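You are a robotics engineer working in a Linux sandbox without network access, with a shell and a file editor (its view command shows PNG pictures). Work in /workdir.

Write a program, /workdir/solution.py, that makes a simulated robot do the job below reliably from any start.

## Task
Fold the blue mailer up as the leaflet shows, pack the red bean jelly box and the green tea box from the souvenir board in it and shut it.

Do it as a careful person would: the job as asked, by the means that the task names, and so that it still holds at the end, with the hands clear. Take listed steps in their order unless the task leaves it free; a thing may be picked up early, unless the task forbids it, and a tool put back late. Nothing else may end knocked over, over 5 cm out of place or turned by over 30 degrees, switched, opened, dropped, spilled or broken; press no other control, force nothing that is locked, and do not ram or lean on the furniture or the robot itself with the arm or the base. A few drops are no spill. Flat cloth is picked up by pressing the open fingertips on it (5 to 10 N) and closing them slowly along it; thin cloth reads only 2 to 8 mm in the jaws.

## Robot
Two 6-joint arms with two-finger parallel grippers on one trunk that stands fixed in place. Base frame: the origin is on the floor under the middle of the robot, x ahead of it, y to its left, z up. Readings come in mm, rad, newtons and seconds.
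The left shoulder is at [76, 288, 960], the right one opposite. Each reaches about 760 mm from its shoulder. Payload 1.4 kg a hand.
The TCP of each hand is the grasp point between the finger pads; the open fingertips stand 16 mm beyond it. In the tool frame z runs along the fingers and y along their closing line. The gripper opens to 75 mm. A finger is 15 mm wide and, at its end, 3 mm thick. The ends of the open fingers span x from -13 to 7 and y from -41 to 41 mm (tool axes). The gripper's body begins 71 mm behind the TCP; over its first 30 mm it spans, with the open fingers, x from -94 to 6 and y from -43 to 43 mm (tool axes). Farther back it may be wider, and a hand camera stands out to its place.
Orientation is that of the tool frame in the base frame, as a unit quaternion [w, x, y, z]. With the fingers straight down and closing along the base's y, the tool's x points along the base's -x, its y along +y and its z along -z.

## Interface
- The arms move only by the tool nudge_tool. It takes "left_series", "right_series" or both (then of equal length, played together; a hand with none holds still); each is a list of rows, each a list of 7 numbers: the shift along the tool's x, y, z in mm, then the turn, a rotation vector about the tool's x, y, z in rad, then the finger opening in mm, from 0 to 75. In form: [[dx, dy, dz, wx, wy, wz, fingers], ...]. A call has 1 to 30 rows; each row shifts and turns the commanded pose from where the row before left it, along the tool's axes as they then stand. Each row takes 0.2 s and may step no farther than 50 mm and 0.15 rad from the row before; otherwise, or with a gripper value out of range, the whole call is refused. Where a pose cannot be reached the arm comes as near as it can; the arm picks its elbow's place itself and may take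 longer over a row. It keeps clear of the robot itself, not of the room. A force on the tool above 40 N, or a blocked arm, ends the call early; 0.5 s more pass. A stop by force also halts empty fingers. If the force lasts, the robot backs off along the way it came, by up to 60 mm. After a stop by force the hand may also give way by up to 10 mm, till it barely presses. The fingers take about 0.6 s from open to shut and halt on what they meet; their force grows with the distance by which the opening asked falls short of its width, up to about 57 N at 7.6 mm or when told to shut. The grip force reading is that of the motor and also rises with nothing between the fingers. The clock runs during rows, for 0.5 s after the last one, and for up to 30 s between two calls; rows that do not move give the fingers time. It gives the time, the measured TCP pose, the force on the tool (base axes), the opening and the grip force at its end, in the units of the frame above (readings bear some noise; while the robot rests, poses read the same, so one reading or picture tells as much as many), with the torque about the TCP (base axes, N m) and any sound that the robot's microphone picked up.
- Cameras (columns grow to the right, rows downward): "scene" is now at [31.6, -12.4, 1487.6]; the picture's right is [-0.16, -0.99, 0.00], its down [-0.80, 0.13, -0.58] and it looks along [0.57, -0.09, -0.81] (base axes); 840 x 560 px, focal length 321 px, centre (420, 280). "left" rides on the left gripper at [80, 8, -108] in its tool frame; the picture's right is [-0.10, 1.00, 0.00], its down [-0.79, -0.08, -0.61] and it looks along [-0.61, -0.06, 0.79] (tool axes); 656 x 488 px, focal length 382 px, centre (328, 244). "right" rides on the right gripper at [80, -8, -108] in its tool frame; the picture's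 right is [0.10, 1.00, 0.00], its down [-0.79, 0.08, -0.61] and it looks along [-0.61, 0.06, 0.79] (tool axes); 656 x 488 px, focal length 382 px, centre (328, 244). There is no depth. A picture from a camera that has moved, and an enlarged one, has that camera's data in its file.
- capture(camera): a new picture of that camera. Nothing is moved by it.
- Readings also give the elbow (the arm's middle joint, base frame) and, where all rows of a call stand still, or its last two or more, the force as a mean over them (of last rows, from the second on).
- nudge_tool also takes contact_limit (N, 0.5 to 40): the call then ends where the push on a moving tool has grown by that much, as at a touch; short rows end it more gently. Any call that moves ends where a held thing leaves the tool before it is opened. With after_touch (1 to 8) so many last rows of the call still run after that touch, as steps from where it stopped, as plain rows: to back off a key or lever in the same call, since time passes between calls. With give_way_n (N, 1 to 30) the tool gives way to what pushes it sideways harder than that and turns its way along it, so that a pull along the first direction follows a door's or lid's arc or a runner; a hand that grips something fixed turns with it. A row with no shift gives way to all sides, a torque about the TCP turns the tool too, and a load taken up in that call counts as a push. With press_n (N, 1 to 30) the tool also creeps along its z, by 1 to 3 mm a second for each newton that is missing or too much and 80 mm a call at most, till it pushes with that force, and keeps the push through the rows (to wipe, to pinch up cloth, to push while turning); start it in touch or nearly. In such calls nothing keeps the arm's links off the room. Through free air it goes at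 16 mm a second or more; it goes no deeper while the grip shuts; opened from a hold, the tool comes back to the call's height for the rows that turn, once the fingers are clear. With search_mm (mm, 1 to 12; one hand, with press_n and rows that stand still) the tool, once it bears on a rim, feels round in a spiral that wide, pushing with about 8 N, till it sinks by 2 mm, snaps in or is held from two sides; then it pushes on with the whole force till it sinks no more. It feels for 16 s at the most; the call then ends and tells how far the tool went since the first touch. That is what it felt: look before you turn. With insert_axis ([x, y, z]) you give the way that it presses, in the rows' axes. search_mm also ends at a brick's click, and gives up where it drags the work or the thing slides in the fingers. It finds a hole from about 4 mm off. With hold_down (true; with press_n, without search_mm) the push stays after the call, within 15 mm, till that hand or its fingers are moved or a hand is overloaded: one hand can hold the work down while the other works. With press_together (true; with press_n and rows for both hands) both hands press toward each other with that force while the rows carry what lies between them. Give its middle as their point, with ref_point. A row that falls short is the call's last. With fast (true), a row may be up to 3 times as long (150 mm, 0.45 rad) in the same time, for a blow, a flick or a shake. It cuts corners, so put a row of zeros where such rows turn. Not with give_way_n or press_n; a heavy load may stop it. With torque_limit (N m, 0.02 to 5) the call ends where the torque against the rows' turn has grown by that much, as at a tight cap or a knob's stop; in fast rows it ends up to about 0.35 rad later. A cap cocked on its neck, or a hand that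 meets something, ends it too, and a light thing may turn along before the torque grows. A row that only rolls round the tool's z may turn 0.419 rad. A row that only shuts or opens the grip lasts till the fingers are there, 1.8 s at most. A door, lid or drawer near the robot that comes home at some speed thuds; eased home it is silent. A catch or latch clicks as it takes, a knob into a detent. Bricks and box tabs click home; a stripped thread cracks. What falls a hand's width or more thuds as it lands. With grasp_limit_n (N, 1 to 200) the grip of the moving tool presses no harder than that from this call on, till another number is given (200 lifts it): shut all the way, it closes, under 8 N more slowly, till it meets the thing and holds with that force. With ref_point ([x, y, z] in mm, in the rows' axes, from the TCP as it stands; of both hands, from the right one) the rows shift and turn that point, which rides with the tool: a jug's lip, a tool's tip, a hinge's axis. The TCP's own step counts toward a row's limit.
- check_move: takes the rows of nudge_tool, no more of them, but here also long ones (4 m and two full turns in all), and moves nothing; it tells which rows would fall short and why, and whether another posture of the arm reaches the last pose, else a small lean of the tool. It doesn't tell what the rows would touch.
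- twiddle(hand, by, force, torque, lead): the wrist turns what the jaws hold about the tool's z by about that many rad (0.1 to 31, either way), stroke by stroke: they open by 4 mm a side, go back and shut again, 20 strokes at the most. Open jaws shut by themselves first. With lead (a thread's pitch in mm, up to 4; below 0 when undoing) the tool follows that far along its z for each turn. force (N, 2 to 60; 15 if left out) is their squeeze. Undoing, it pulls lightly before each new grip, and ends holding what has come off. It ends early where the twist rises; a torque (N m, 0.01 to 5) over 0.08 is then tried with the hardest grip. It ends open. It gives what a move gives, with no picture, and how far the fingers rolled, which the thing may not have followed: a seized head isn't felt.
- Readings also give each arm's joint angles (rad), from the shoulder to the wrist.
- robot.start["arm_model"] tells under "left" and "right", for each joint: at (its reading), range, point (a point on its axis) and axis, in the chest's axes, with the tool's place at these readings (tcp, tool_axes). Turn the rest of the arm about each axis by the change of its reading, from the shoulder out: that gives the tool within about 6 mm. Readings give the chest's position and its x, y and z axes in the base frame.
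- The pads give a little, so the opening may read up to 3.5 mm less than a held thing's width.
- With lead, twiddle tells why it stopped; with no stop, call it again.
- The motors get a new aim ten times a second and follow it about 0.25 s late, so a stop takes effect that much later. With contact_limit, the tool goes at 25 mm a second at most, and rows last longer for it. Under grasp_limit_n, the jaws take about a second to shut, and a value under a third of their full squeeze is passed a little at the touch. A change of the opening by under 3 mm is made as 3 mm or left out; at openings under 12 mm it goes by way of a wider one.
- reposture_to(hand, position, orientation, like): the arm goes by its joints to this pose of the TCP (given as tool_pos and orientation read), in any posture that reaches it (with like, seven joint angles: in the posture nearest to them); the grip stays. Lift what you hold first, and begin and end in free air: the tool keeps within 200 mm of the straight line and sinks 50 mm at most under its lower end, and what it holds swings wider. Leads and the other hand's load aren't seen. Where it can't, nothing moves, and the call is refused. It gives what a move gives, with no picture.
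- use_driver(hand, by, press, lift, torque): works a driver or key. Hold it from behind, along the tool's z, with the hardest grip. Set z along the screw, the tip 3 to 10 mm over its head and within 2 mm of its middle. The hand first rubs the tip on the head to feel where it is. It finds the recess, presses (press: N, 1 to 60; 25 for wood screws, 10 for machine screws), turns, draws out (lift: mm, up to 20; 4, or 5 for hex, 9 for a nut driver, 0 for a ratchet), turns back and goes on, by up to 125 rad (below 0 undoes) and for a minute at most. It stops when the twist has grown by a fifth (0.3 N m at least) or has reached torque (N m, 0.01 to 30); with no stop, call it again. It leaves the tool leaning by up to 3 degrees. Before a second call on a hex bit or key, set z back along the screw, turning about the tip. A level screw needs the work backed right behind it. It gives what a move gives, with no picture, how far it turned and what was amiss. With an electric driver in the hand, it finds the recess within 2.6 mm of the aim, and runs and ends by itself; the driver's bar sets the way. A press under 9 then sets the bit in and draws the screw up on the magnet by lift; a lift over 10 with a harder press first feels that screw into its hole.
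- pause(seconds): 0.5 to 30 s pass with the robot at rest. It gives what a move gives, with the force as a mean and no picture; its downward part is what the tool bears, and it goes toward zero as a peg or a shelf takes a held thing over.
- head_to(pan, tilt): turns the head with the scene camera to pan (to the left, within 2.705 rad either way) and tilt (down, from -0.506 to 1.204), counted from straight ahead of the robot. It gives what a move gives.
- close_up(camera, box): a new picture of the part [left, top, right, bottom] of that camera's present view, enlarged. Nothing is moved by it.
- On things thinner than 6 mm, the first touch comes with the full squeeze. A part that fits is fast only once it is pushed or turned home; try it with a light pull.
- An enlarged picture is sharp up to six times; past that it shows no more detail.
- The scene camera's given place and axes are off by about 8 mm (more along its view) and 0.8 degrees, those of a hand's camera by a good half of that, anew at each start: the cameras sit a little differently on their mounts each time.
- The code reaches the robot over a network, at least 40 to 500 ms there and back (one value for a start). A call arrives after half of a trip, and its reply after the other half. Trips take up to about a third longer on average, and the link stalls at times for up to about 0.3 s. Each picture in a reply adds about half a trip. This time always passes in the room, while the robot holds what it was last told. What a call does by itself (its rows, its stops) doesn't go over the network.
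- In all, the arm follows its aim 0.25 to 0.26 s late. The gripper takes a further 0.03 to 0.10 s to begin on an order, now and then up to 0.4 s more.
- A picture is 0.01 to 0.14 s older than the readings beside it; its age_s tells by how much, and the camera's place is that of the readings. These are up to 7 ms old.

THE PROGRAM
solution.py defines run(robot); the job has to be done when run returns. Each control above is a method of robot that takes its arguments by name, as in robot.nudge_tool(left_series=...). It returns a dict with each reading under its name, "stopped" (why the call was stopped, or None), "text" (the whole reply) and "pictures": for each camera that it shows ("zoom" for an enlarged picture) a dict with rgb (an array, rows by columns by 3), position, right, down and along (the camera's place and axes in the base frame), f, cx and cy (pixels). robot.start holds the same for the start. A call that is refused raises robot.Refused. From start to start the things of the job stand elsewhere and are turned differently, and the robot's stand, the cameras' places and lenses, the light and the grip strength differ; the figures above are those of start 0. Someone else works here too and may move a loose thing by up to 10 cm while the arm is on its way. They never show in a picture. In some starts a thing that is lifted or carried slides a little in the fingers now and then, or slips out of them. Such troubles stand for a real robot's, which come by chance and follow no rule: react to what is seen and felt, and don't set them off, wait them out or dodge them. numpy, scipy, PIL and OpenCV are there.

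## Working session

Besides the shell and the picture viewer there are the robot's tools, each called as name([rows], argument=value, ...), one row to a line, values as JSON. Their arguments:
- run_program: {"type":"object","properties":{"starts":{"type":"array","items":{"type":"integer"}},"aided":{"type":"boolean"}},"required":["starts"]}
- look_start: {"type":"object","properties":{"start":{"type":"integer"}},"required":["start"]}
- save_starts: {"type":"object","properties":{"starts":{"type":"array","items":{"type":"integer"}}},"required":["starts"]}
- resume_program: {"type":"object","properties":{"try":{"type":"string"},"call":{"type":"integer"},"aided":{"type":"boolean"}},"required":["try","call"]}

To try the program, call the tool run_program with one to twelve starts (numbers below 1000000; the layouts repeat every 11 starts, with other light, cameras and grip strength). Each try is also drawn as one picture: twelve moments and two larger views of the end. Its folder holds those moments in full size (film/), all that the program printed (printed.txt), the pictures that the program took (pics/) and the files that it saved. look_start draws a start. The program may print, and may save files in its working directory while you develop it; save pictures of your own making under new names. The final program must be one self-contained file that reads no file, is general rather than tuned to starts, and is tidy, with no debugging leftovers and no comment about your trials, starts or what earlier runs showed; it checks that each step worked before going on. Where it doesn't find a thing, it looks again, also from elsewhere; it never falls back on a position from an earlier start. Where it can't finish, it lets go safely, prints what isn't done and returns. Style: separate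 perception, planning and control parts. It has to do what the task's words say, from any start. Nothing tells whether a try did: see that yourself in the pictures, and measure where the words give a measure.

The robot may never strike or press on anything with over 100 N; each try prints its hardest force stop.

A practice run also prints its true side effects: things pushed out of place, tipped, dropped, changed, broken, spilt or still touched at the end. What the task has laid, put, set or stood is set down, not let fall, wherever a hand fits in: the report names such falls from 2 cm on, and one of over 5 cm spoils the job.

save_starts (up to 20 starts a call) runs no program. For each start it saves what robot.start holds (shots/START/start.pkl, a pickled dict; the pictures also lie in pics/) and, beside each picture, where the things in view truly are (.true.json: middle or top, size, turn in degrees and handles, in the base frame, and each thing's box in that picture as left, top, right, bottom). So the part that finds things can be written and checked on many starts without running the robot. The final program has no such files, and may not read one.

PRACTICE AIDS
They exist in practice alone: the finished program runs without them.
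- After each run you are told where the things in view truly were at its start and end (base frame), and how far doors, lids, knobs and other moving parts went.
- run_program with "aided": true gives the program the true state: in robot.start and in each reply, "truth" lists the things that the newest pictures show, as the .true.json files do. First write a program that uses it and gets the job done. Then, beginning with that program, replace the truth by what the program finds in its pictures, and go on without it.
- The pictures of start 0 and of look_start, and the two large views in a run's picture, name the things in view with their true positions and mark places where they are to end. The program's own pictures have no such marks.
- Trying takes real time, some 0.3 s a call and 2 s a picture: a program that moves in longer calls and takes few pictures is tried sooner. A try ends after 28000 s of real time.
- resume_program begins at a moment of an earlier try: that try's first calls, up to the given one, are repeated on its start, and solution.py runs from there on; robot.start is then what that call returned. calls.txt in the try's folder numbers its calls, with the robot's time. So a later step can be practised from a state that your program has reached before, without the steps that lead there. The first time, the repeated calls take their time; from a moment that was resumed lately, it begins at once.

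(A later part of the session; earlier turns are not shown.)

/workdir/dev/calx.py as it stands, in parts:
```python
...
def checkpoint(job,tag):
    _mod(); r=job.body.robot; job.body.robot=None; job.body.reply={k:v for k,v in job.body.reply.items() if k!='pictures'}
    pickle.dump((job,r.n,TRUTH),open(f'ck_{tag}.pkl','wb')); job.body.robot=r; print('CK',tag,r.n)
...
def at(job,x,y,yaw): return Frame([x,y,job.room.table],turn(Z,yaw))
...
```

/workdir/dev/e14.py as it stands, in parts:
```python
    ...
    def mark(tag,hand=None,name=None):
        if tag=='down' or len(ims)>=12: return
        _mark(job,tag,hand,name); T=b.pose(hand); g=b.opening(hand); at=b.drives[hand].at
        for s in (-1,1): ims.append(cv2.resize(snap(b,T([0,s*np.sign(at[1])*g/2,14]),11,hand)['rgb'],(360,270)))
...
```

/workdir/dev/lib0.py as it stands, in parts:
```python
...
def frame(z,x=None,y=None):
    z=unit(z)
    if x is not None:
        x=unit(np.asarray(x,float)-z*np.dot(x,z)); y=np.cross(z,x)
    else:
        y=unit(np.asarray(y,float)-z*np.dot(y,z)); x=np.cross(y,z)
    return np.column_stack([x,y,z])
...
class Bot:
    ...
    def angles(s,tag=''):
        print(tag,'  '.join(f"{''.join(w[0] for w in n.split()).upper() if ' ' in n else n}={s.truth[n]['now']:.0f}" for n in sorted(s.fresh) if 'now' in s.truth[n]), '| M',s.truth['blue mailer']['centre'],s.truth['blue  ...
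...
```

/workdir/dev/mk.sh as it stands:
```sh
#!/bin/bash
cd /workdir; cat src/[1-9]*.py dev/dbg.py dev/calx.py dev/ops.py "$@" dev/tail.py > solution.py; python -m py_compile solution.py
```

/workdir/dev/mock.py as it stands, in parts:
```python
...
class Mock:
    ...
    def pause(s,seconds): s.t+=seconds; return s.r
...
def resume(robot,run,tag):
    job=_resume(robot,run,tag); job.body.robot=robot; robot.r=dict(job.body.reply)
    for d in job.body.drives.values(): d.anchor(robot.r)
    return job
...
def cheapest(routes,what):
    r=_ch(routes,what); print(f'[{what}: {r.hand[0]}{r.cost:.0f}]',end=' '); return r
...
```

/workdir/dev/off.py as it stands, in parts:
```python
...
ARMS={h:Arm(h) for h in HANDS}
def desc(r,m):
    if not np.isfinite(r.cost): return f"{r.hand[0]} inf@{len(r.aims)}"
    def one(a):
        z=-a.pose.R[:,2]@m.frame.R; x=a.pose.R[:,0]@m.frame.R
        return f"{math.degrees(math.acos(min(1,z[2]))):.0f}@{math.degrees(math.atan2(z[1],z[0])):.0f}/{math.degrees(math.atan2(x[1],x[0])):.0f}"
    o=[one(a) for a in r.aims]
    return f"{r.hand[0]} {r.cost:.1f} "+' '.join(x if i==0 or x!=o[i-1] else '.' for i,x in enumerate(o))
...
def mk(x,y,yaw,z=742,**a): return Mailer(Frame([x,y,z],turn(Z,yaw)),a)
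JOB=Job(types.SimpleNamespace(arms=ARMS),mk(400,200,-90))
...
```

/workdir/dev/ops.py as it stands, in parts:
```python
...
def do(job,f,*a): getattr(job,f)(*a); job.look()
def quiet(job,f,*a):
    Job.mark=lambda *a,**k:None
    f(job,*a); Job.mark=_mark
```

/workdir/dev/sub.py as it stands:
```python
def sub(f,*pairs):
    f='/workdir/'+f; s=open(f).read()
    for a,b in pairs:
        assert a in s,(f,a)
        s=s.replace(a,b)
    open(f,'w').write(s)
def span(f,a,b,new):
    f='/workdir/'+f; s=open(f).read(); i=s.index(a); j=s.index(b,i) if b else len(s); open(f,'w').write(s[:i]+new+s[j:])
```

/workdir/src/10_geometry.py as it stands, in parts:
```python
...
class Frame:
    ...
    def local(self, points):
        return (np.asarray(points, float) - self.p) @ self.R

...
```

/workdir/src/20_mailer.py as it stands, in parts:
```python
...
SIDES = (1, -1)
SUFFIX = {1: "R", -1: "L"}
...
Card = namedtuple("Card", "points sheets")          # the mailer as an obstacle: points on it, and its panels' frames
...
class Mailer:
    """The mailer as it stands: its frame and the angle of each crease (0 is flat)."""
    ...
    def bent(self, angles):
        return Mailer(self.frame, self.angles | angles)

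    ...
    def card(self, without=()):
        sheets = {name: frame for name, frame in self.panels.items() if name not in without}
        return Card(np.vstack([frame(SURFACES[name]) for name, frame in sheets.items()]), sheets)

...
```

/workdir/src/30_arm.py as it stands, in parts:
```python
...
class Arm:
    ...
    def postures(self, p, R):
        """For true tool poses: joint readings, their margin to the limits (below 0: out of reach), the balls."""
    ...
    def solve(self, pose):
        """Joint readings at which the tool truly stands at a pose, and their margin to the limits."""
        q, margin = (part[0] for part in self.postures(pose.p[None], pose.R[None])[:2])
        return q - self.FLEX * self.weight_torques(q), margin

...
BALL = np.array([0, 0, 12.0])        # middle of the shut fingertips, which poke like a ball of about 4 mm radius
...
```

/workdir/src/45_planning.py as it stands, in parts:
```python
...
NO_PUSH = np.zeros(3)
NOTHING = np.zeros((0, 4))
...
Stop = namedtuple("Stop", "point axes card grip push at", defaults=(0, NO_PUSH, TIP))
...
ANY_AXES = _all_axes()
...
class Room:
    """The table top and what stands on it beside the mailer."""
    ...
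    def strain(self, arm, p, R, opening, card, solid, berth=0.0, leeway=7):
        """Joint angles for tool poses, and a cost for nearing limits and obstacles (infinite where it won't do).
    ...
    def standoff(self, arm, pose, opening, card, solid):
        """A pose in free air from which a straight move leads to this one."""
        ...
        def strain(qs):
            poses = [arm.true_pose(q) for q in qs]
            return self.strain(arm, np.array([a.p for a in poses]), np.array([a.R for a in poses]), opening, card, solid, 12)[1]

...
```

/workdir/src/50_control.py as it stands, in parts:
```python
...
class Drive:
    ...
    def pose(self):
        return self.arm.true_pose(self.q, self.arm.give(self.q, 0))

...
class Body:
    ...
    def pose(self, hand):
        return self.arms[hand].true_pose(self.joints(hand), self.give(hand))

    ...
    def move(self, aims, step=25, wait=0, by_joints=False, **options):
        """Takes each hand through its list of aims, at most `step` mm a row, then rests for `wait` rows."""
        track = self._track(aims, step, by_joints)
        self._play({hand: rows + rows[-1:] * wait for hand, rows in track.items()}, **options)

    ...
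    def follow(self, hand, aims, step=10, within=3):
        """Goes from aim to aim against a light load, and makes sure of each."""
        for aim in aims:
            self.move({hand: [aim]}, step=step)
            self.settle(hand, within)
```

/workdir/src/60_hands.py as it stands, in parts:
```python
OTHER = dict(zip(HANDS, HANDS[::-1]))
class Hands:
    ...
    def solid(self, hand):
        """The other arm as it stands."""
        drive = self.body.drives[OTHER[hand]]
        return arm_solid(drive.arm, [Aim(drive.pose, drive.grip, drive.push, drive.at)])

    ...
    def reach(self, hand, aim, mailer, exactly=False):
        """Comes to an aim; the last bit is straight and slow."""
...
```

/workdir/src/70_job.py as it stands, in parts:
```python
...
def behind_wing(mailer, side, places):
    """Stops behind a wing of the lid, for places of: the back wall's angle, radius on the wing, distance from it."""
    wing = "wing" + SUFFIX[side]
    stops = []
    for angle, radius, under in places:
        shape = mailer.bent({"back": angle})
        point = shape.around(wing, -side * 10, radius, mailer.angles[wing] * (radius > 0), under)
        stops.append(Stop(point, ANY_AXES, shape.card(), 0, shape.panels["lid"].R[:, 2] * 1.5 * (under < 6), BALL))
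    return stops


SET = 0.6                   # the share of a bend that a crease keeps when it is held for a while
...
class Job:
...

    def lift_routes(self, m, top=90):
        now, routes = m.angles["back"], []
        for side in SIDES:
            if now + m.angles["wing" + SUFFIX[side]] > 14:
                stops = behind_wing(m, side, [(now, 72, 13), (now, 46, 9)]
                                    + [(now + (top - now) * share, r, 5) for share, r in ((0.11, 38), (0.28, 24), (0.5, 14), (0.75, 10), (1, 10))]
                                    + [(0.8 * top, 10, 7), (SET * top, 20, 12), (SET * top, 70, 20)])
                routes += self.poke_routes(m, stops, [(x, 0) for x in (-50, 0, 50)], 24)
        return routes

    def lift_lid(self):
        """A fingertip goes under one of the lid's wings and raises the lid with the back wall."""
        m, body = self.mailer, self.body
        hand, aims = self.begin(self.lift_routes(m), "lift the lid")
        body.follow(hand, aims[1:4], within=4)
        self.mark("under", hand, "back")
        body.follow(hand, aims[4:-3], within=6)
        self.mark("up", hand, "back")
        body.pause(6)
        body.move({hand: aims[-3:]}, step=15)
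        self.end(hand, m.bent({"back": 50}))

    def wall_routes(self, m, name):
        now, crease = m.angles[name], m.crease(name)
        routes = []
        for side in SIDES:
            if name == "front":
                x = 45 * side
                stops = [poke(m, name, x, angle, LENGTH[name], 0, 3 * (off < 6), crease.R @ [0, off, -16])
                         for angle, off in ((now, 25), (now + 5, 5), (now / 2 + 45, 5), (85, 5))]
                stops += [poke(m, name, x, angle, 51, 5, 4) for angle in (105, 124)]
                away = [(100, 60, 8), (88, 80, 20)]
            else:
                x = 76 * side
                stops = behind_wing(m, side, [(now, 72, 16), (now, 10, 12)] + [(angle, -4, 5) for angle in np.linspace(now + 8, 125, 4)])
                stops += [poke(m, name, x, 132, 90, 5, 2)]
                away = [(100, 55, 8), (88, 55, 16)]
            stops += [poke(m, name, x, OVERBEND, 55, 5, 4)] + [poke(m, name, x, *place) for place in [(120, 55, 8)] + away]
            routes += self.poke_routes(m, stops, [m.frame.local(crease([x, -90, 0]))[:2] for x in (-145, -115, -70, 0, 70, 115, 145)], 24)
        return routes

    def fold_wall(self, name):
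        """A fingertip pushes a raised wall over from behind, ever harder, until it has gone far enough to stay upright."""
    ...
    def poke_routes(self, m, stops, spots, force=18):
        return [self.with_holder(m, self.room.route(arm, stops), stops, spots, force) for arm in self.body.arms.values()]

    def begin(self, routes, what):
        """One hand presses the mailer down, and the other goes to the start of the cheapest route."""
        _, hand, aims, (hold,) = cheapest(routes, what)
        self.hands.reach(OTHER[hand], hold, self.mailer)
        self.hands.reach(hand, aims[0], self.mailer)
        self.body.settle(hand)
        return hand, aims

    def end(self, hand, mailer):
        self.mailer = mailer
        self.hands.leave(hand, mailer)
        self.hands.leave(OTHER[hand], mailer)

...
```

```bash
cd /workdir && cat dev/dbg.py dev/calx.py dev/ops.py dev/e23.py dev/tail.py dev/mock.py dev/off.py dev/sub.py
```

```text
# ---- dev helpers
import pickle, sys, os
np.set_printoptions(precision=1, suppress=True, linewidth=200)
TRUTH={}; FRESH=[]; LOG=[]
_note=Body.note
def _n(self,r):
    if r.get('truth'):
        FRESH[:]=[t['name'].replace('blue mailer ','') for t in r['truth']]
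        for n,t in zip(FRESH,r['truth']): TRUTH[n]=t
    if 'left_joint angles' in r:
        LOG.append(({h:(d.q.copy(),d.command.copy(),np.array(d.push)) for h,d in self.drives.items()},{k:v for k,v in r.items() if k not in('pictures','text')}))
        pickle.dump(LOG,open('log.pkl','wb'))
    return _note(self,r)
Body.note=_n
SHORT={'front wall':'front','back wall':'back','lid':'lid','tuck flap':'tuck'}
for w,s in (('left','L'),('right','R')):
    SHORT.update({w+' front ear':'fear'+s,w+' back ear':'bear'+s,w+' outer wall':'outer'+s,w+' wall top':'top'+s,w+' inner wall':'inner'+s,w+' lid wing':'wing'+s})
def true_M():
    t=TRUTH['blue mailer']; return Frame(np.array(t['centre'])-[0,0,1.5],turn(Z,t['yaw']))
def angles(tag=''):
    t=TRUTH['blue mailer']
    print(tag,' '.join(f"{SHORT[n]}={TRUTH[n]['now']:.0f}" for n in sorted(FRESH) if n in SHORT and abs(TRUTH[n]['now'])>0.5),'| M',t['centre'],t['yaw'],t.get('tilt'))
def show(b,tag,M,*hs,at=(0,0,16)):
    for h in hs:
        P=b.pose(h); D=b.drives[h].pose
        print(f"{tag} {h[0]} tip={M.local(P(at))} err={M.local(P(at))-M.local(D(at))} r={np.degrees(to_rotvec(P.R@D.R.T))@M.R} F={np.array(b.reply[h+'_force'])@M.R} g={b.opening(h)}")
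def cap(b,cam): return b.note(b.robot.capture(camera=cam))['pictures'][cam]
def snap(b,P,half=150,cam='scene'):
    if cam!='scene' or not hasattr(b,'sc'): b.sc=cap(b,cam)
    c=b.sc; D=np.asarray(P)-np.array(c['position']); z=D@np.array(c['along']); u=c['cx']+c['f']*(D@np.array(c['right']))/z; v=c['cy']+c['f']*(D@np.array(c['down']))/z
    h=c['f']*half/z; H,Wd=c['rgb'].shape[:2]
    return b.note(b.robot.close_up(camera=cam,box=[int(x) for x in (max(0,u-h*Wd/H),max(0,v-h),min(Wd,u+h*Wd/H),min(H,v+h))]))['pictures']['zoom']
def which_start(): return int(os.getcwd().rsplit('start',1)[1].split('_')[0])
import types
class Counted:
    def __init__(s,robot,n=0): s._r=robot; s.n=n; s.start=robot.start; s.Refused=robot.Refused
    def __getattr__(s,k):
        f=getattr(s._r,k)
        def g(**kw):
            s.n+=1; r=f(**kw); snd=[f"{a}:{v}" for a,v in r.items() if 'sound' in a or 'heard' in a]
            if snd: print('  SOUND',s.n,snd)
            return r
        return g
def _mod():
    m=types.ModuleType(__name__); m.__dict__.update(globals()); sys.modules['<run_path>']=m
def truth_mailer():
    M=true_M(); t=TRUTH['blue mailer']
    A=[(SHORT[n],TRUTH[n]) for n in FRESH if n in SHORT and PANELS[SHORT[n]].parent=='floor']
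    if len(A)>1:
        a=np.array([PANELS[n].hinge for n,_ in A]+[(0,0)]); w=np.array([p['pivot'][:2] for _,p in A]+[t['centre'][:2]])
        za=(a-a.mean(0))@[1,1j]; zw=(w-w.mean(0))@[1,1j]; R=turn(Z,np.degrees(np.angle((zw*za.conj()).sum())))
        M=Frame([*(w.mean(0)-R[:2,:2]@a.mean(0)),M.p[2]],R)
    return Mailer(M,{SHORT[n]:TRUTH[n]['now'] for n in TRUTH if n in SHORT})
LAST={}
def state(tag,extra='',full=False):
    t=TRUTH['blue mailer']; now={SHORT[n]:TRUTH[n]['now'] for n in FRESH if n in SHORT}
    now.update(x=t['centre'][0],y=t['centre'][1],yaw=t['yaw'],tilt=t.get('tilt',0))
    ch={k:v for k,v in now.items() if abs(v-(0 if full else LAST.get(k,0)))>1.4}; LAST.update(ch)
    print(tag,extra,' '.join(f"{k}={v:.0f}" for k,v in sorted(ch.items())))
def _mark(self,tag,hand=None,name=None,pic=False):
    b=self.body; seen=set()
    for c in ([hand] if hand else [])+['scene']:
        if c=='scene' and any(SHORT.get(n)==name for n in seen) and not pic: break
        snap(b,self.mailer.frame([0,0,60]),190) if c=='scene' and pic else cap(b,c); seen|=set(FRESH)
    FRESH[:]=seen
    state(tag,f"[{self.mailer.frame.local(b.pose(hand)(TIP))} g{b.opening(hand):.0f}/{b.reply[hand+'_grasp_force']:.0f}]" if hand else '')
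Job.mark=_mark
def _look(self):
    self.clear(); cap(self.body,'scene'); z=self.mailer.frame.p[2]; m=truth_mailer(); m.frame.p[2]=z; self.mailer=m.moved(m.frame); state('LOOK',full=True)
Job.look=_look
def checkpoint(job,tag):
    _mod(); r=job.body.robot; job.body.robot=None; job.body.reply={k:v for k,v in job.body.reply.items() if k!='pictures'}
    pickle.dump((job,r.n,TRUTH),open(f'ck_{tag}.pkl','wb')); job.body.robot=r; print('CK',tag,r.n)
def resume(robot,run,tag):
    import glob
    _mod(); job,n,T=pickle.load(open(glob.glob(f'/workdir/runs/{run}*/ck_{tag}.pkl')[0],'rb')); TRUTH.update(T); job.body.robot=Counted(robot,n); return job
def at(job,x,y,yaw): return Frame([x,y,job.room.table],turn(Z,yaw))
def begin(robot):
    b=Body(Counted(robot)); b.note(robot.start); M=true_M(); job=Job(b,Mailer(M)); f=f'/workdir/dev/cal_{which_start()}.pkl'
    job.room.things=truth_things()
    if os.path.exists(f):
        for h,e in pickle.load(open(f,'rb')).items(): b.arms[h].set_errors(e)
    b.note(b.robot.head_to(pan=math.atan2(M.p[1],M.p[0]),tilt=1.05))
    b.move({h:[Aim(b.drives[h].pose.shifted(Z*10))] for h in HANDS}); job.look()
    if not os.path.exists(f):
        survey(Eyes(b),job.hands,job.mailer,np.array([.5,.5,.5,.3])); pickle.dump({h:a.errors for h,a in b.arms.items()},open(os.path.basename(f),'wb')); checkpoint(job,'cal')
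    return job
def truth_things(): return np.vstack([balls(np.array(TRUTH[n]['centre'])+np.outer([-25,0,25],turn(Z,TRUTH[n]['yaw'])@X),20) for n in ('red bean jelly box','green tea box') if n in TRUTH]+[NOTHING])
def resume_end(robot,run,ck,tag,n):
    import glob
    job=resume(robot,ck,tag); job.body.robot.n=n; D,r=pickle.load(open(glob.glob(f'/workdir/runs/{run}*/log.pkl')[0],'rb'))[-1]; job.body.reply=r
    for h,d in job.body.drives.items(): d.anchor(r); d.q,d.command=D[h][:2]
    return job
def up(job,n):
    for _ in range(3):
        if job.mailer.angles[n]<14: job.prise(n); job.look()
def go(job,*p):
    for _ in range(3):
        done=job.shift(at(job,*p)); job.look()
        if done: break
def do(job,f,*a): getattr(job,f)(*a); job.look()
def quiet(job,f,*a):
    Job.mark=lambda *a,**k:None
    f(job,*a); Job.mark=_mark
def run(robot):
    job=resume(robot,'036','p'); job.look(); quiet(job,go,390,205,-100); checkpoint(job,'b')
    do(job,'lift_lid')
    assert job.mailer.angles['back']>30
    do(job,'fold_wall','back')
    assert job.mailer.angles['back']>75
    do(job,'fold_wall','front'); checkpoint(job,'c')
    for n in ('wingL','wingR'): do(job,'sweep',n,-8,0)
    for n in ('bearL','bearR','fearL','fearR'): do(job,'sweep',n,148,89)
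    checkpoint(job,'d')

_run=run
def run(robot):
    import traceback
    try: _run(robot)
    except Exception as e:
        print('EXC',repr(e)[:300],[(f.name,f.lineno) for f in traceback.extract_tb(e.__traceback__)][1:])
# kinematic dry run: python dev/mock.py dev/eN.py start...
import sys,os,time,glob,json,pickle,traceback
ARGS=sys.argv[1:]
for f in sorted(glob.glob('/workdir/src/[1-9]*.py'))+['/workdir/dev/dbg.py','/workdir/dev/calx.py','/workdir/dev/ops.py',os.path.abspath(ARGS[0])]: exec(compile(open(f).read(),f,'exec'))
os.chdir('/workdir/tmp'); Body.note=_note
class Mock:
    class Refused(Exception): pass
    def __init__(s,n):
        s.start={k:v for k,v in pickle.load(open(f'/workdir/shots/{n}/start.pkl','rb')).items() if k!='pictures'}; s.r=dict(s.start); s.arms={h:Arm(h) for h in HANDS}; s.t=0; s.n=0
        for t in json.load(open(f'/workdir/shots/{n}/pics/000_scene.true.json'))['things']: TRUTH[t['name'].replace('blue mailer ','')]=t
    def nudge_tool(s,**k):
        s.n+=1; s.t+=0.7+0.2*max(len(k.get(h+'_series',[])) for h in HANDS); s.r=dict(s.r,stopped=None)
        for h,a in s.arms.items():
            P=a.read_pose(a.joints(s.r))
            for r in k.get(h+'_series',[]):
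                assert np.linalg.norm(r[:3])<=50 and np.linalg.norm(r[3:6])<=.15 and 0<=r[6]<=75,r
                P=P@Frame(r[:3],from_rotvec(r[3:6])); q,m,_=a.postures(P.p[None],P.R[None]); q=q[0]; z=a.side
                if m[0]<-0.02: print('  MOCK command beyond limit',h,s.n,m,q)
                s.r[h+'_joint angles']=[-z*q[0],q[1],0,q[2],q[3],z*q[4]+math.pi/2,-z*q[5]]; s.r[h+'_grip_width']=max(r[6],2)
        return s.r
    def head_to(s,**k): return s.r
    def pause(s,seconds): s.t+=seconds; return s.r
def begin(robot):
    job=Job(Body(robot),Mailer(true_M())); job.room.things=truth_things(); job.clear(); return job
_resume=resume
def resume(robot,run,tag):
    job=_resume(robot,run,tag); job.body.robot=robot; robot.r=dict(job.body.reply)
    for d in job.body.drives.values(): d.anchor(robot.r)
    return job
_mark=Job.mark=lambda s,*a,**k:None; Job.look=lambda s:s.clear(); checkpoint=lambda *a:None; snap=cap=lambda *a,**k:None
_ch=cheapest
def cheapest(routes,what):
    r=_ch(routes,what); print(f'[{what}: {r.hand[0]}{r.cost:.0f}]',end=' '); return r
for n in ARGS[1:]:
    r=Mock(int(n)); t=time.time(); print('start',n,end=' ')
    try: run(r); print('ok',end=' ')
    except Exception as e: print('EXC',repr(e)[:200],[(f.name,f.lineno) for f in traceback.extract_tb(e.__traceback__)][1:])
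    print(f'{r.n} calls {r.t:.0f}s cpu {time.time()-t:.0f}')
import glob,time,pickle
for f in sorted(glob.glob('/workdir/src/[1-9]*.py')): exec(compile(open(f).read(),f,'exec'))
np.set_printoptions(precision=1, suppress=True, linewidth=200)
ARMS={h:Arm(h) for h in HANDS}
def desc(r,m):
    if not np.isfinite(r.cost): return f"{r.hand[0]} inf@{len(r.aims)}"
    def one(a):
        z=-a.pose.R[:,2]@m.frame.R; x=a.pose.R[:,0]@m.frame.R
        return f"{math.degrees(math.acos(min(1,z[2]))):.0f}@{math.degrees(math.atan2(z[1],z[0])):.0f}/{math.degrees(math.atan2(x[1],x[0])):.0f}"
    o=[one(a) for a in r.aims]
    return f"{r.hand[0]} {r.cost:.1f} "+' '.join(x if i==0 or x!=o[i-1] else '.' for i,x in enumerate(o))
import types
def mk(x,y,yaw,z=742,**a): return Mailer(Frame([x,y,z],turn(Z,yaw)),a)
JOB=Job(types.SimpleNamespace(arms=ARMS),mk(400,200,-90))
LAY=[(442,122,-74),(415,178,-67),(422,282,-55),(460,40,-128),(455,-51,-117),(441,222,-67),(471,228,52),(492,359,-77),(451,256,-89),(380,290,-90),(426,267,-61)]
def best(rs):
    r=min(rs,key=lambda r:r.cost,default=Route(math.inf,'x',[])); return f"{r.hand[0]}{r.cost:<3.0f}" if np.isfinite(r.cost) else ' .  '
def scan(label,f,XY,yaws=range(-180,180,15),**a):
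    for x,y in XY: print(f'{label:7s}{x},{y:<4d}',''.join(best(f(mk(x,y,yaw,**a))) for yaw in yaws),flush=True)
def head(yaws=range(-180,180,15)): print(' '*15,''.join(f'{y:<4d}' for y in yaws))
def why(f,hand):
    calls=[]; o=Room.held_route
    def spy(s,arm,stops,cost,solid=NOTHING):
        if arm.hand==hand: calls.append((stops,solid,WAYS[-1]))
        return o(s,arm,stops,cost,solid)
    Room.held_route=spy; f(); Room.held_route=o; arm=ARMS[hand]; far=Card(np.array([[5000.,0,0]]),{}); low=Room(-1000); bare=Room(JOB.room.table)
    for stops,solid,w in calls:
        T=[]
        for s in stops:
            p=s.point-(s.axes@s.at[...,None])[...,0]; q,mg,_=arm.postures(p,s.axes)
            a=np.minimum(low.strain(arm,p,s.axes,s.grip,far,NOTHING)[1],99); b=np.minimum(bare.strain(arm,p,s.axes,s.grip,far,NOTHING)[1],99); c=np.minimum(low.strain(arm,p,s.axes,s.grip,s.card,NOTHING)[1],99)
            T.append([np.where(mg>.06,0,np.argmin(np.minimum(q-arm.LOW,arm.HIGH-q),1)+1),a+100*np.maximum(0,-mg),b-a,c-a])
        T=np.array(T); k=np.argmin(T[:,1:].sum((0,1)))
        print(f'  along {w.along[k]} lean {w.lean[k]} flip {w.flip[k]}:',' '.join(f'{i}:'+(f'J{t[0]:.0f}' if t[0] else ''.join(f'{n}{v:.0f}' for n,v in zip('atc',t[1:]) if v>.9)) for i,t in enumerate(T[:,:,k]) if t.sum()>.9))
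WAYS=[]; _si=Straddles.__init__
def _s(s,*a): _si(s,*a); WAYS[:]=[s]
Straddles.__init__=_s
W=dict(wingL=96,wingR=96,tuck=95); E=dict(fearL=96,fearR=96,bearL=96,bearR=96)
def sub(f,*pairs):
    f='/workdir/'+f; s=open(f).read()
    for a,b in pairs:
        assert a in s,(f,a)
        s=s.replace(a,b)
    open(f,'w').write(s)
def span(f,a,b,new):
    f='/workdir/'+f; s=open(f).read(); i=s.index(a); j=s.index(b,i) if b else len(s); open(f,'w').write(s[:i]+new+s[j:])
```

```bash
cd /workdir && cat > dev/e23.py <<'E'
def run(robot):
    job=resume(robot,'036','p'); job.look(); quiet(job,go,390,285,-105); checkpoint(job,'b')
    do(job,'lift_lid')
    assert job.mailer.angles['back']>30
    do(job,'fold_wall','back')
    assert job.mailer.angles['back']>75
    do(job,'fold_wall','front'); checkpoint(job,'c')
    quiet(job,go,400,150,-90)
    for n in ('wingL','wingR'): do(job,'sweep',n,-8,0)
    for n in ('bearL','bearR','fearL','fearR'): do(job,'sweep',n,148,89)
    checkpoint(job,'d')
E
OMP_NUM_THREADS=1 python dev/mock.py dev/e23.py 10
```

```text
start 10 [move the mailer: l6] [lift the lid: r2] [fold the back wall: r-0] [fold the front wall: l-0] [move the mailer: r7] [fold the flap wingL: l-0] [fold the flap wingR: r-0] [fold the flap bearL: l1] [fold the flap bearR: r1] [fold the flap fearL: l-0] [fold the flap fearR: r0] ok 289 calls 563s cpu 12
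```

```bash
cd /workdir && dev/mk.sh dev/e23.py && ls runs | tail -20
```

```text
034_start10
035_start10
036_start10
037_start10
038_start10
039_start10
040_start10
041_start10
042_start10
043_start10
044_start10
045_start10
046_start10
047_start10
048_start10
049_start10
050_start10
051_start10
052_start10
053_start10
```

resume_program(try="036_start10", call=103, aided=true)

```text
start 10: the program ran to its end; ended at 326 s after 37 calls; force stops 0; side effects: none; picture: runs/054_start10/film.png
truly, at the start (base frame, mm): blue mailer middle [426.0, 267.0, 747.0], turned -61.0 degrees; red bean jelly box middle [577.0, -98.0, 762.0], turned 8.0 degrees; blue mailer inside top [430.0, 269.0, 748.0], turned -61.0 degrees; green tea box middle [564.0, -5.0, 761.0], turned 8.0 degrees; blue mailer front wall middle [349.0, 224.0, 747.0], turned to 0.0 degrees (shut 90.0, open 0.0); blue mailer left front ear middle [294.0, 325.0, 747.0], turned to -0.0 degrees (shut 90.0, open 0.0); blue mailer left outer wall middle [365.0, 377.0, 747.0], turned to -0.0 degrees (shut 90.0, open 0.0); blue mailer right front ear middle [406.0, 124.0, 747.0], turned to -0.0 degrees (shut 90.0, open 0.0); blue mailer left wall top middle [347.0, 409.0, 747.0], turned to 0.0 degrees (shut 90.0, open 0.0); blue mailer left inner wall middle [330.0, 439.0, 747.0], turned to 0.0 degrees (shut 90.0, open 0.0); blue mailer right outer wall middle [488.0, 157.0, 747.0], turned to -0.0 degrees (shut 90.0, open 0.0); blue mailer back wall middle [504.0, 311.0, 747.0], turned to -0.0 degrees (shut 90.0, open 0.0); blue mailer left back ear middle [447.0, 411.0, 747.0], turned to 0.0 degrees (shut 90.0, open 0.0); blue mailer right wall top middle [505.0, 126.0,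 747.0], turned to 0.0 degrees (shut 90.0, open 0.0); blue mailer right back ear middle [559.0, 210.0, 747.0], turned to 0.0 degrees (shut 90.0, open 0.0); blue mailer right inner wall middle [523.0, 95.0, 747.0], turned to 0.0 degrees (shut 90.0, open 0.0)
truly, at the end (base frame, mm): blue mailer middle [408.0, 283.0, 747.0], turned -105.0 degrees; red bean jelly box middle [577.0, -98.0, 762.0], turned 8.0 degrees; blue mailer inside top [412.0, 282.0, 748.0], turned -105.0 degrees; green tea box middle [564.0, -5.0, 761.0], turned 8.0 degrees; blue mailer left front ear middle [358.0, 416.0, 763.0], turned to -0.0 degrees (shut 90.0, open 0.0); blue mailer front wall middle [327.0, 305.0, 764.0], turned to 31.7 degrees (shut 90.0, open 0.0); blue mailer left inner wall middle [460.0, 471.0, 757.0], turned to 16.8 degrees (shut 90.0, open 0.0); blue mailer left wall top middle [451.0, 439.0, 747.0], turned to 0.4 degrees (shut 90.0, open 0.0); blue mailer left outer wall middle [441.0, 404.0, 747.0], turned to 0.2 degrees (shut 90.0, open 0.0); blue mailer left back ear middle [523.0, 370.0, 747.0], turned to 0.2 degrees (shut 90.0, open 0.0); blue mailer right front ear middle [297.0, 194.0, 763.0], turned to -0.0 degrees (shut 90.0, open 0.0); blue mailer back wall middle [494.0, 259.0, 747.0], turned to 0.4 degrees (shut 90.0, open 0.0); blue mailer right outer wall middle [374.0, 161.0, 747.0], turned to 0.2 degrees (shut 90.0, open 0.0); blue mailer left lid wing middle [606.0, 336.0, 756.0], turned to 21.9 degrees (shut 90.0, open 0.0); blue mailer right wall top middle [365.0, 127.0, 747.0], turned to 0.4 degrees (shut 90.0, open 0.0); blue mailer right back ear middle [462.0, 149.0, 747.0], turned to 0.1 degrees (shut 90.0, open 0.0)
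truly, parts that move: blue mailer front wall turns from 90 (shut) to 0 (open) degrees: 0 at the start, 0 to 62 on the way, 31.7 at the end; blue mailer left front ear turns from 90 (shut) to 0 (open) degrees: -0 at the start, -0 to -0 on the way, -0 at the end; blue mailer left outer wall turns from 90 (shut) to 0 (open) degrees: -0 at the start, -0 to 0.3 on the way, 0.2 at the end; blue mailer right front ear turns from 90 (shut) to 0 (open) degrees: -0 at the start, -0 to -0 on the way, -0 at the end; blue mailer left wall top turns from 90 (shut) to 0 (open) degrees: 0 at the start, 0 to 0.5 on the way, 0.4 at the end; blue mailer left inner wall turns from 90 (shut) to 0 (open) degrees: 0 at the start, 0 to 16.9 on the way, 16.8 at the end; blue mailer right outer wall turns from 90 (shut) to 0 (open) degrees: -0 at the start, -0 to 0.2 on the way, 0.2 at the end; blue mailer back wall turns from 90 (shut) to 0 (open) degrees: -0 at the start, -0 to 9 on the way, 0.4 at the end
LOOK  front=36 innerL=17 wingL=22 x=416 y=299 yaw=-94
LOOK  front=32 innerL=17 wingL=22 x=407 y=283 yaw=-105
CK b 115
under [[103.3 186.2  66.8] g0/38] back=9 lid=5 wingR=62
up [[ 89.4  56.5 144.8] g0/38] back=0 innerR=19 wingR=35
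LOOK  front=32 innerL=17 wingL=22 x=408 y=283 yaw=-105
EXC AssertionError() [('run', 1443)]
```

```bash
cd /workdir && python - <<'E'
exec(open('/workdir/dev/sub.py').read())
span('src/70_job.py','    def lift_routes','    def wall_routes','''    def lift_routes(self, m, top=90):
        now, routes = m.angles["back"], []
        for side in SIDES:
            wing = "wing" + SUFFIX[side]
            if now + m.angles[wing] > 14:
                stops = behind_wing(m, side, [(now, 72, 14), (now, 46, 11)])
                stops += behind_wing(m.bent({wing: max(50, m.angles[wing])}), side,
                                     [(now + 4.5, -7, 5)] + [(angle, -7, 5) for angle in np.linspace(now + 15, top, 5)]
                                     + [(0.8 * top, -7, 7), (SET * top - 6, 0, 12), (SET * top - 6, 70, 50)])
                routes += self.poke_routes(m, stops, [(x, 0) for x in (-50, 0, 50)], 24)
        return routes

    def lift_lid(self):
        """A fingertip slides under the lid by way of a raised wing and lifts it with the back wall."""
        m, body = self.mailer, self.body
        hand, aims = self.begin(self.lift_routes(m), "lift the lid")
        body.follow(hand, [aim._replace(push=NO_PUSH) for aim in aims[1:3]], within=3)
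        self.mark("under", hand, "back")
        body.follow(hand, aims[3:-3], within=6)
        self.mark("up", hand, "back")
        body.pause(6)
        body.move({hand: aims[-3:]}, step=15)
        self.end(hand, m.bent({"back": 50}))

''')
sub('src/70_job.py',('''stops.append(Stop(point, ANY_AXES, shape.card(), 0,''','''stops.append(Stop(point, ANY_AXES, shape.bent({"back": angle + 3 * (radius < 0)}).card(), 0,'''))
E
cat > dev/e24.py <<'E'
def run(robot):
    job=resume(robot,'054','b')
    do(job,'lift_lid')
    assert job.mailer.angles['back']>30
    do(job,'fold_wall','back')
    assert job.mailer.angles['back']>75
    do(job,'fold_wall','front'); checkpoint(job,'c')
    quiet(job,go,400,190,-90)
    for n in ('wingL','wingR'): do(job,'sweep',n,-8,0)
    for n in ('bearL','bearR','fearL','fearR'): do(job,'sweep',n,148,89)
    checkpoint(job,'d')
E
OMP_NUM_THREADS=1 python dev/mock.py dev/e24.py 10 && dev/mk.sh dev/e24.py
```

```text
start 10 EXC Trouble('no way was found to lift the lid') [('run', 3), ('do', 8), ('lift_lid', 184), ('begin', 245), ('cheapest', 33), ('cheapest', 7)]
0 calls 0s cpu 0
```

```bash
cd /workdir && OMP_NUM_THREADS=1 python - <<'E'
exec(open('/workdir/dev/off.py').read())
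for yaw in (-150,-135,-120,-105,-90):
  for x,y in ((407,283),(380,200)):
    m=mk(x,y,yaw,front=32,innerL=17,innerR=19,wingR=22)
    print(x,y,yaw,[desc(r,m) for r in JOB.lift_routes(m)])
E
```

```text
407 283 -150 ['l inf@11', 'r 3.2 60@46/133 . . . . . . . . . .']
380 200 -150 ['l inf@2', 'r 3.5 50@13/-72 . 60@18/-71 . . . . . . . 50@29/-67']
407 283 -135 ['l inf@11', 'r 3.8 50@14/-69 . 60@17/-69 . . . . . . . .']
380 200 -135 ['l inf@2', 'r 3.8 50@14/-69 . 60@17/-69 . . . . . . . .']
407 283 -120 ['l inf@2', 'r 4.4 50@14/-65 . 60@16/-67 70@17/-68 . . . . . . .']
380 200 -120 ['l inf@2', 'r 4.4 60@30/-60 . . 70@30/-60 . . . . . . .']
407 283 -105 ['l inf@2', 'r inf@2']
380 200 -105 ['l inf@2', 'r inf@2']
407 283 -90 ['l inf@2', 'r inf@2']
380 200 -90 ['l inf@2', 'r inf@2']
```

```bash
cd /workdir && cat >> dev/off.py <<'E'

def whyp(stop,hand,n=5):
    arm=ARMS[hand]; far=Card(np.array([[5000.,0,0]]),{}); low=Room(-1000); bare=Room(JOB.room.table); s=stop
    p=s.point-(s.axes@s.at[...,None])[...,0]; q,mg,_=arm.postures(p,s.axes)
    a=low.strain(arm,p,s.axes,s.grip,far,NOTHING,0,99)[1]; b=bare.strain(arm,p,s.axes,s.grip,far,NOTHING,0,99)[1]-a; c=low.strain(arm,p,s.axes,s.grip,s.card,NOTHING,0,99)[1]-a
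    tot=np.nan_to_num(a+b+c,nan=1e9)
    for k in np.argsort(tot)[:n]:
        z=-s.axes[k][:,2]; print(f'  tilt {math.degrees(math.acos(min(1,z[2]))):.0f} az {math.degrees(math.atan2(z[1],z[0])):.0f} xz {s.axes[k][2,0]:.2f} arm {a[k]:.1f} table {b[k]:.1f} card {c[k]:.1f}')
E
OMP_NUM_THREADS=1 python - <<'E' 2>&1 | grep -v Warn
exec(open('/workdir/dev/off.py').read())
m=mk(407,283,-105,front=32,innerL=17,innerR=19,wingR=50)
whyp(behind_wing(m,1,[(4.5,-7,5)])[0],'right')
m=mk(407,283,-105,front=32,innerL=17,innerR=19,wingR=62)
whyp(behind_wing(m,1,[(4.5,-7,5)])[0],'right')
E
```

```text
  tilt 60 az -118 xz -0.12 arm 0.0 table 1.0 card 23.1
  tilt 60 az -118 xz -0.40 arm 0.1 table 1.6 card 30.7
  tilt 60 az -132 xz -0.02 arm 0.0 table 0.7 card 36.8
  tilt 60 az -90 xz -0.30 arm 0.5 table 0.3 card 38.4
  tilt 60 az -104 xz -0.09 arm 0.4 table 0.9 card 40.2
  tilt 60 az -90 xz -0.30 arm 0.5 table 0.3 card 0.1
  tilt 60 az -118 xz -0.12 arm 0.0 table 1.0 card 0.0
  tilt 60 az -104 xz -0.09 arm 0.4 table 0.9 card 0.0
  tilt 60 az -118 xz -0.40 arm 0.1 table 1.6 card 0.3
  tilt 60 az -132 xz -0.02 arm 0.0 table 0.7 card 4.7
```

```bash
cd /workdir && sed -i 's/wing: max(50, m.angles\[wing\])/wing: max(62, m.angles[wing])/' src/70_job.py && OMP_NUM_THREADS=1 python dev/mock.py dev/e24.py 10 && dev/mk.sh dev/e24.py
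```

```text
start 10 [lift the lid: r2] [fold the back wall: r-0] [fold the front wall: l-0] [move the mailer: r7] [fold the flap wingL: l-0] [fold the flap wingR: r-0] [fold the flap bearL: l1] [fold the flap bearR: r1] [fold the flap fearL: l-0] [fold the flap fearR: r0] ok 286 calls 556s cpu 12
```

resume_program(try="054_start10", call=115, aided=true)

```text
start 10: the program ran to its end; ended at 400 s after 56 calls; force stops 0; side effects: parcel left side is still touched; picture: runs/055_start10/film.png
truly, at the start (base frame, mm): blue mailer middle [426.0, 267.0, 747.0], turned -61.0 degrees; red bean jelly box middle [577.0, -98.0, 762.0], turned 8.0 degrees; blue mailer inside top [430.0, 269.0, 748.0], turned -61.0 degrees; green tea box middle [564.0, -5.0, 761.0], turned 8.0 degrees; blue mailer front wall middle [349.0, 224.0, 747.0], turned to 0.0 degrees (shut 90.0, open 0.0); blue mailer left front ear middle [294.0, 325.0, 747.0], turned to -0.0 degrees (shut 90.0, open 0.0); blue mailer left outer wall middle [365.0, 377.0, 747.0], turned to -0.0 degrees (shut 90.0, open 0.0); blue mailer right front ear middle [406.0, 124.0, 747.0], turned to -0.0 degrees (shut 90.0, open 0.0); blue mailer left wall top middle [347.0, 409.0, 747.0], turned to 0.0 degrees (shut 90.0, open 0.0); blue mailer left inner wall middle [330.0, 439.0, 747.0], turned to 0.0 degrees (shut 90.0, open 0.0); blue mailer right outer wall middle [488.0, 157.0, 747.0], turned to -0.0 degrees (shut 90.0, open 0.0); blue mailer back wall middle [504.0, 311.0, 747.0], turned to -0.0 degrees (shut 90.0, open 0.0); blue mailer left back ear middle [447.0, 411.0, 747.0], turned to 0.0 degrees (shut 90.0, open 0.0); blue mailer right wall top middle [505.0, 126.0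, 747.0], turned to 0.0 degrees (shut 90.0, open 0.0); blue mailer right back ear middle [559.0, 210.0, 747.0], turned to 0.0 degrees (shut 90.0, open 0.0); blue mailer right inner wall middle [523.0, 95.0, 747.0], turned to 0.0 degrees (shut 90.0, open 0.0)
truly, at the end (base frame, mm): blue mailer middle [415.0, 283.0, 747.0], turned -100.0 degrees; red bean jelly box middle [577.0, -98.0, 762.0], turned 8.0 degrees; blue mailer inside top [419.0, 282.0, 748.0], turned -100.0 degrees; green tea box middle [564.0, -5.0, 761.0], turned 8.0 degrees; blue mailer left wall top middle [443.0, 442.0, 747.0], turned to 1.0 degrees (shut 90.0, open 0.0); blue mailer left outer wall middle [437.0, 407.0, 747.0], turned to -0.1 degrees (shut 90.0, open 0.0); blue mailer left back ear middle [497.0, 385.0, 778.0], turned to -7.4 degrees (shut 90.0, open 0.0); blue mailer left inner wall middle [449.0, 476.0, 757.0], turned to 16.8 degrees (shut 90.0, open 0.0); blue mailer left lid wing middle [491.0, 376.0, 867.0], turned to 22.0 degrees (shut 90.0, open 0.0); blue mailer left front ear middle [353.0, 410.0, 763.0], turned to -0.0 degrees (shut 90.0, open 0.0); blue mailer back wall middle [474.0, 273.0, 779.0], turned to 84.1 degrees (shut 90.0, open 0.0); blue mailer lid middle [482.0, 271.0, 866.0], turned to 1.2 degrees (shut 90.0, open 0.0); blue mailer front wall middle [333.0, 297.0, 764.0], turned to 31.7 degrees (shut 90.0, open 0.0); blue mailer tuck flap middle [489.0, 270.0, 950.0], turned to 0.2 degrees (shut 90.0, open 0.0); blue mailer right back ear middle [458.0, 159.0, 778.0], turned to -7.2 degrees (shut 90.0, open 0.0); blue mailer right lid wing middle [453.0, 172.0, 867.0], turned to 28.3 degrees (shut 90.0, open 0.0)
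truly, parts that move: blue mailer front wall turns from 90 (shut) to 0 (open) degrees: 0 at the start, 0 to 62 on the way, 31.7 at the end; blue mailer left front ear turns from 90 (shut) to 0 (open) degrees: -0 at the start, -0 to -0 on the way, -0 at the end; blue mailer left outer wall turns from 90 (shut) to 0 (open) degrees: -0 at the start, -0.1 to 2.5 on the way, -0.1 at the end; blue mailer right front ear turns from 90 (shut) to 0 (open) degrees: -0 at the start, -0 to -0 on the way, -0 at the end; blue mailer left wall top turns from 90 (shut) to 0 (open) degrees: 0 at the start, 0 to 1 on the way, 1 at the end; blue mailer left inner wall turns from 90 (shut) to 0 (open) degrees: 0 at the start, 0 to 16.9 on the way, 16.8 at the end; blue mailer right outer wall turns from 90 (shut) to 0 (open) degrees: -0 at the start, -0.1 to 0.2 on the way, 0 at the end; blue mailer back wall turns from 90 (shut) to 0 (open) degrees: -0 at the start, -0 to 145.5 on the way, 84.1 at the end
under [[ 67.3 196.2   5.2] g0/38] back=3 front=32 innerL=17 lid=3 wingR=53 x=412 y=283 yaw=-102
up [[ 72.8  62.3 138.9] g0/38] back=94 lid=7 wingL=22 wingR=29 x=417 yaw=-99
LOOK  back=48 front=32 innerL=17 wingL=22 x=417 y=284 yaw=-99
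8 N 142.0 [[64.4  8.8 43.5] g0/38] back=139 bearL=-6 bearR=-6 lid=2 x=415
10 N 143.4 [[64.4  8.  42. ] g0/38] back=141 bearL=-10 bearR=-10
12 N 145.5 [[64.5  6.4 40.2] g0/38] back=144 bearL=-15 bearR=-15
14 N 149.3 [[65.   4.1 36.7] g0/38] back=146 bearL=-20 bearR=-20
LOOK  back=84 bearL=-7 front=32 innerL=17 wingL=22 wingR=28 x=415 y=283 yaw=-100
EXC Trouble('the right arm has no free way') [('run', 1448), ('do', 1438), ('fold_wall', 1224), ('begin', 1256), ('reach', 937), ('travel', 927), ('way', 754)]
```

```bash
cd /workdir && cat > tmp/w1.py <<'E'
def run(robot):
    job=resume(robot,'054','b'); job.mailer=Mailer(at(job,415,283,-100),dict(back=84,bearL=-7,bearR=-7,front=32,innerL=17,innerR=19,wingL=22,wingR=28,lid=1))
    m=job.mailer
    rs=job.wall_routes(m,'front')
    for r in rs: print(r.hand,r.cost,[m.frame.local(h.pose(BALL)) for h in r.hold])
    r=cheapest(rs,'x'); h=OTHER[r.hand]; arm=job.body.arms[h]; P=r.hold[0].pose
    off=job.hands.standoff(h,P,0,m); print(off.p-P.p, arm.solve(P), arm.solve(off))
    for X_ in (P,off,job.body.drives[h].pose): print(job.room.strain(arm,X_.p[None],X_.R[None],0,m.card(),job.hands.solid(h),12,99), job.room.strain(arm,X_.p[None],X_.R[None],0,m.card(),NOTHING,12,99)[1])
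    job.fold_wall('front')
E
OMP_NUM_THREADS=1 python dev/mock.py tmp/w1.py 10
```

```text
start 10 left -0.2819077862357725 [array([145. ,  33.5,   7. ])]
right 3.218529685040937 [array([-145. ,   33.5,    7. ])]
left -0.2598076211353316 [array([145. ,  33.5,   7. ])]
right -0.2851300543663612 [array([-145. ,   33.5,    7. ])]
[x: r-0] [ 2.5 18.  23.9] (array([ 0.4,  1.2,  0.9,  1.2, -0.1, -0.4]), np.float64(0.3615567796262802)) (array([ 0.4,  1.2,  0.8,  1.3, -0.1, -0.4]), np.float64(0.2400378001850676))
(array([[ 0.4,  1.2,  1. ,  1.2, -0.1, -0.4]]), array([45.9])) [45.9]
(array([[ 0.4,  1.2,  0.8,  1.3, -0.1, -0.4]]), array([0.])) [0.]
(array([[0.7, 0.1, 1.7, 1.2, 0. , 0. ]]), array([0.])) [0.]
[fold the front wall: r-0] EXC Trouble('the right arm has no free way') [('run', 9), ('fold_wall', 215), ('begin', 247), ('reach', 30), ('travel', 20), ('way', 236)]
2 calls 5s cpu 9
```

```bash
cd /workdir && cat > tmp/w1.py <<'E'
def run(robot):
    job=resume(robot,'054','b'); job.mailer=Mailer(at(job,415,283,-100),dict(back=84,bearL=-7,bearR=-7,front=32,innerL=17,innerR=19,wingL=22,wingR=28,lid=1))
    m=job.mailer
    rs=job.wall_routes(m,'front')
    r=cheapest(rs,'x'); job.hands.reach(OTHER[r.hand],r.hold[0],m); h=r.hand; arm=job.body.arms[h]; P=r.aims[0].pose
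    off=job.hands.standoff(h,P,0,m); print(P.p,P.R,off.p-P.p, arm.solve(P), arm.solve(off))
    for X_ in (P,off,job.body.drives[h].pose): print(job.room.strain(arm,X_.p[None],X_.R[None],0,m.card(),job.hands.solid(h),12,99), job.room.strain(arm,X_.p[None],X_.R[None],0,m.card(),NOTHING,12,99)[1])
E
OMP_NUM_THREADS=1 python dev/mock.py tmp/w1.py 10
```

```text
start 10 [x: r-0] [269.7 255.2 774.9] [[-0.1 -1.   0.2]
 [-0.8  0.2  0.6]
 [-0.6 -0.1 -0.8]] [ 0.  15.4 25.7] (array([ 1.2,  1. ,  1.2,  0.2,  0. , -0.2]), np.float64(0.976575289256925)) (array([ 1.2,  1. ,  1.1,  0.3,  0. , -0.2]), np.float64(0.7585888361506969))
(array([[ 1.2,  1. ,  1.2,  0.2,  0. , -0.2]]), array([0.])) [0.]
(array([[ 1.2,  1. ,  1.1,  0.3,  0. , -0.2]]), array([0.])) [0.]
(array([[-0.7,  0.1,  1.7,  1.2, -0. , -0. ]]), array([0.])) [0.]
ok 2 calls 5s cpu 2
```

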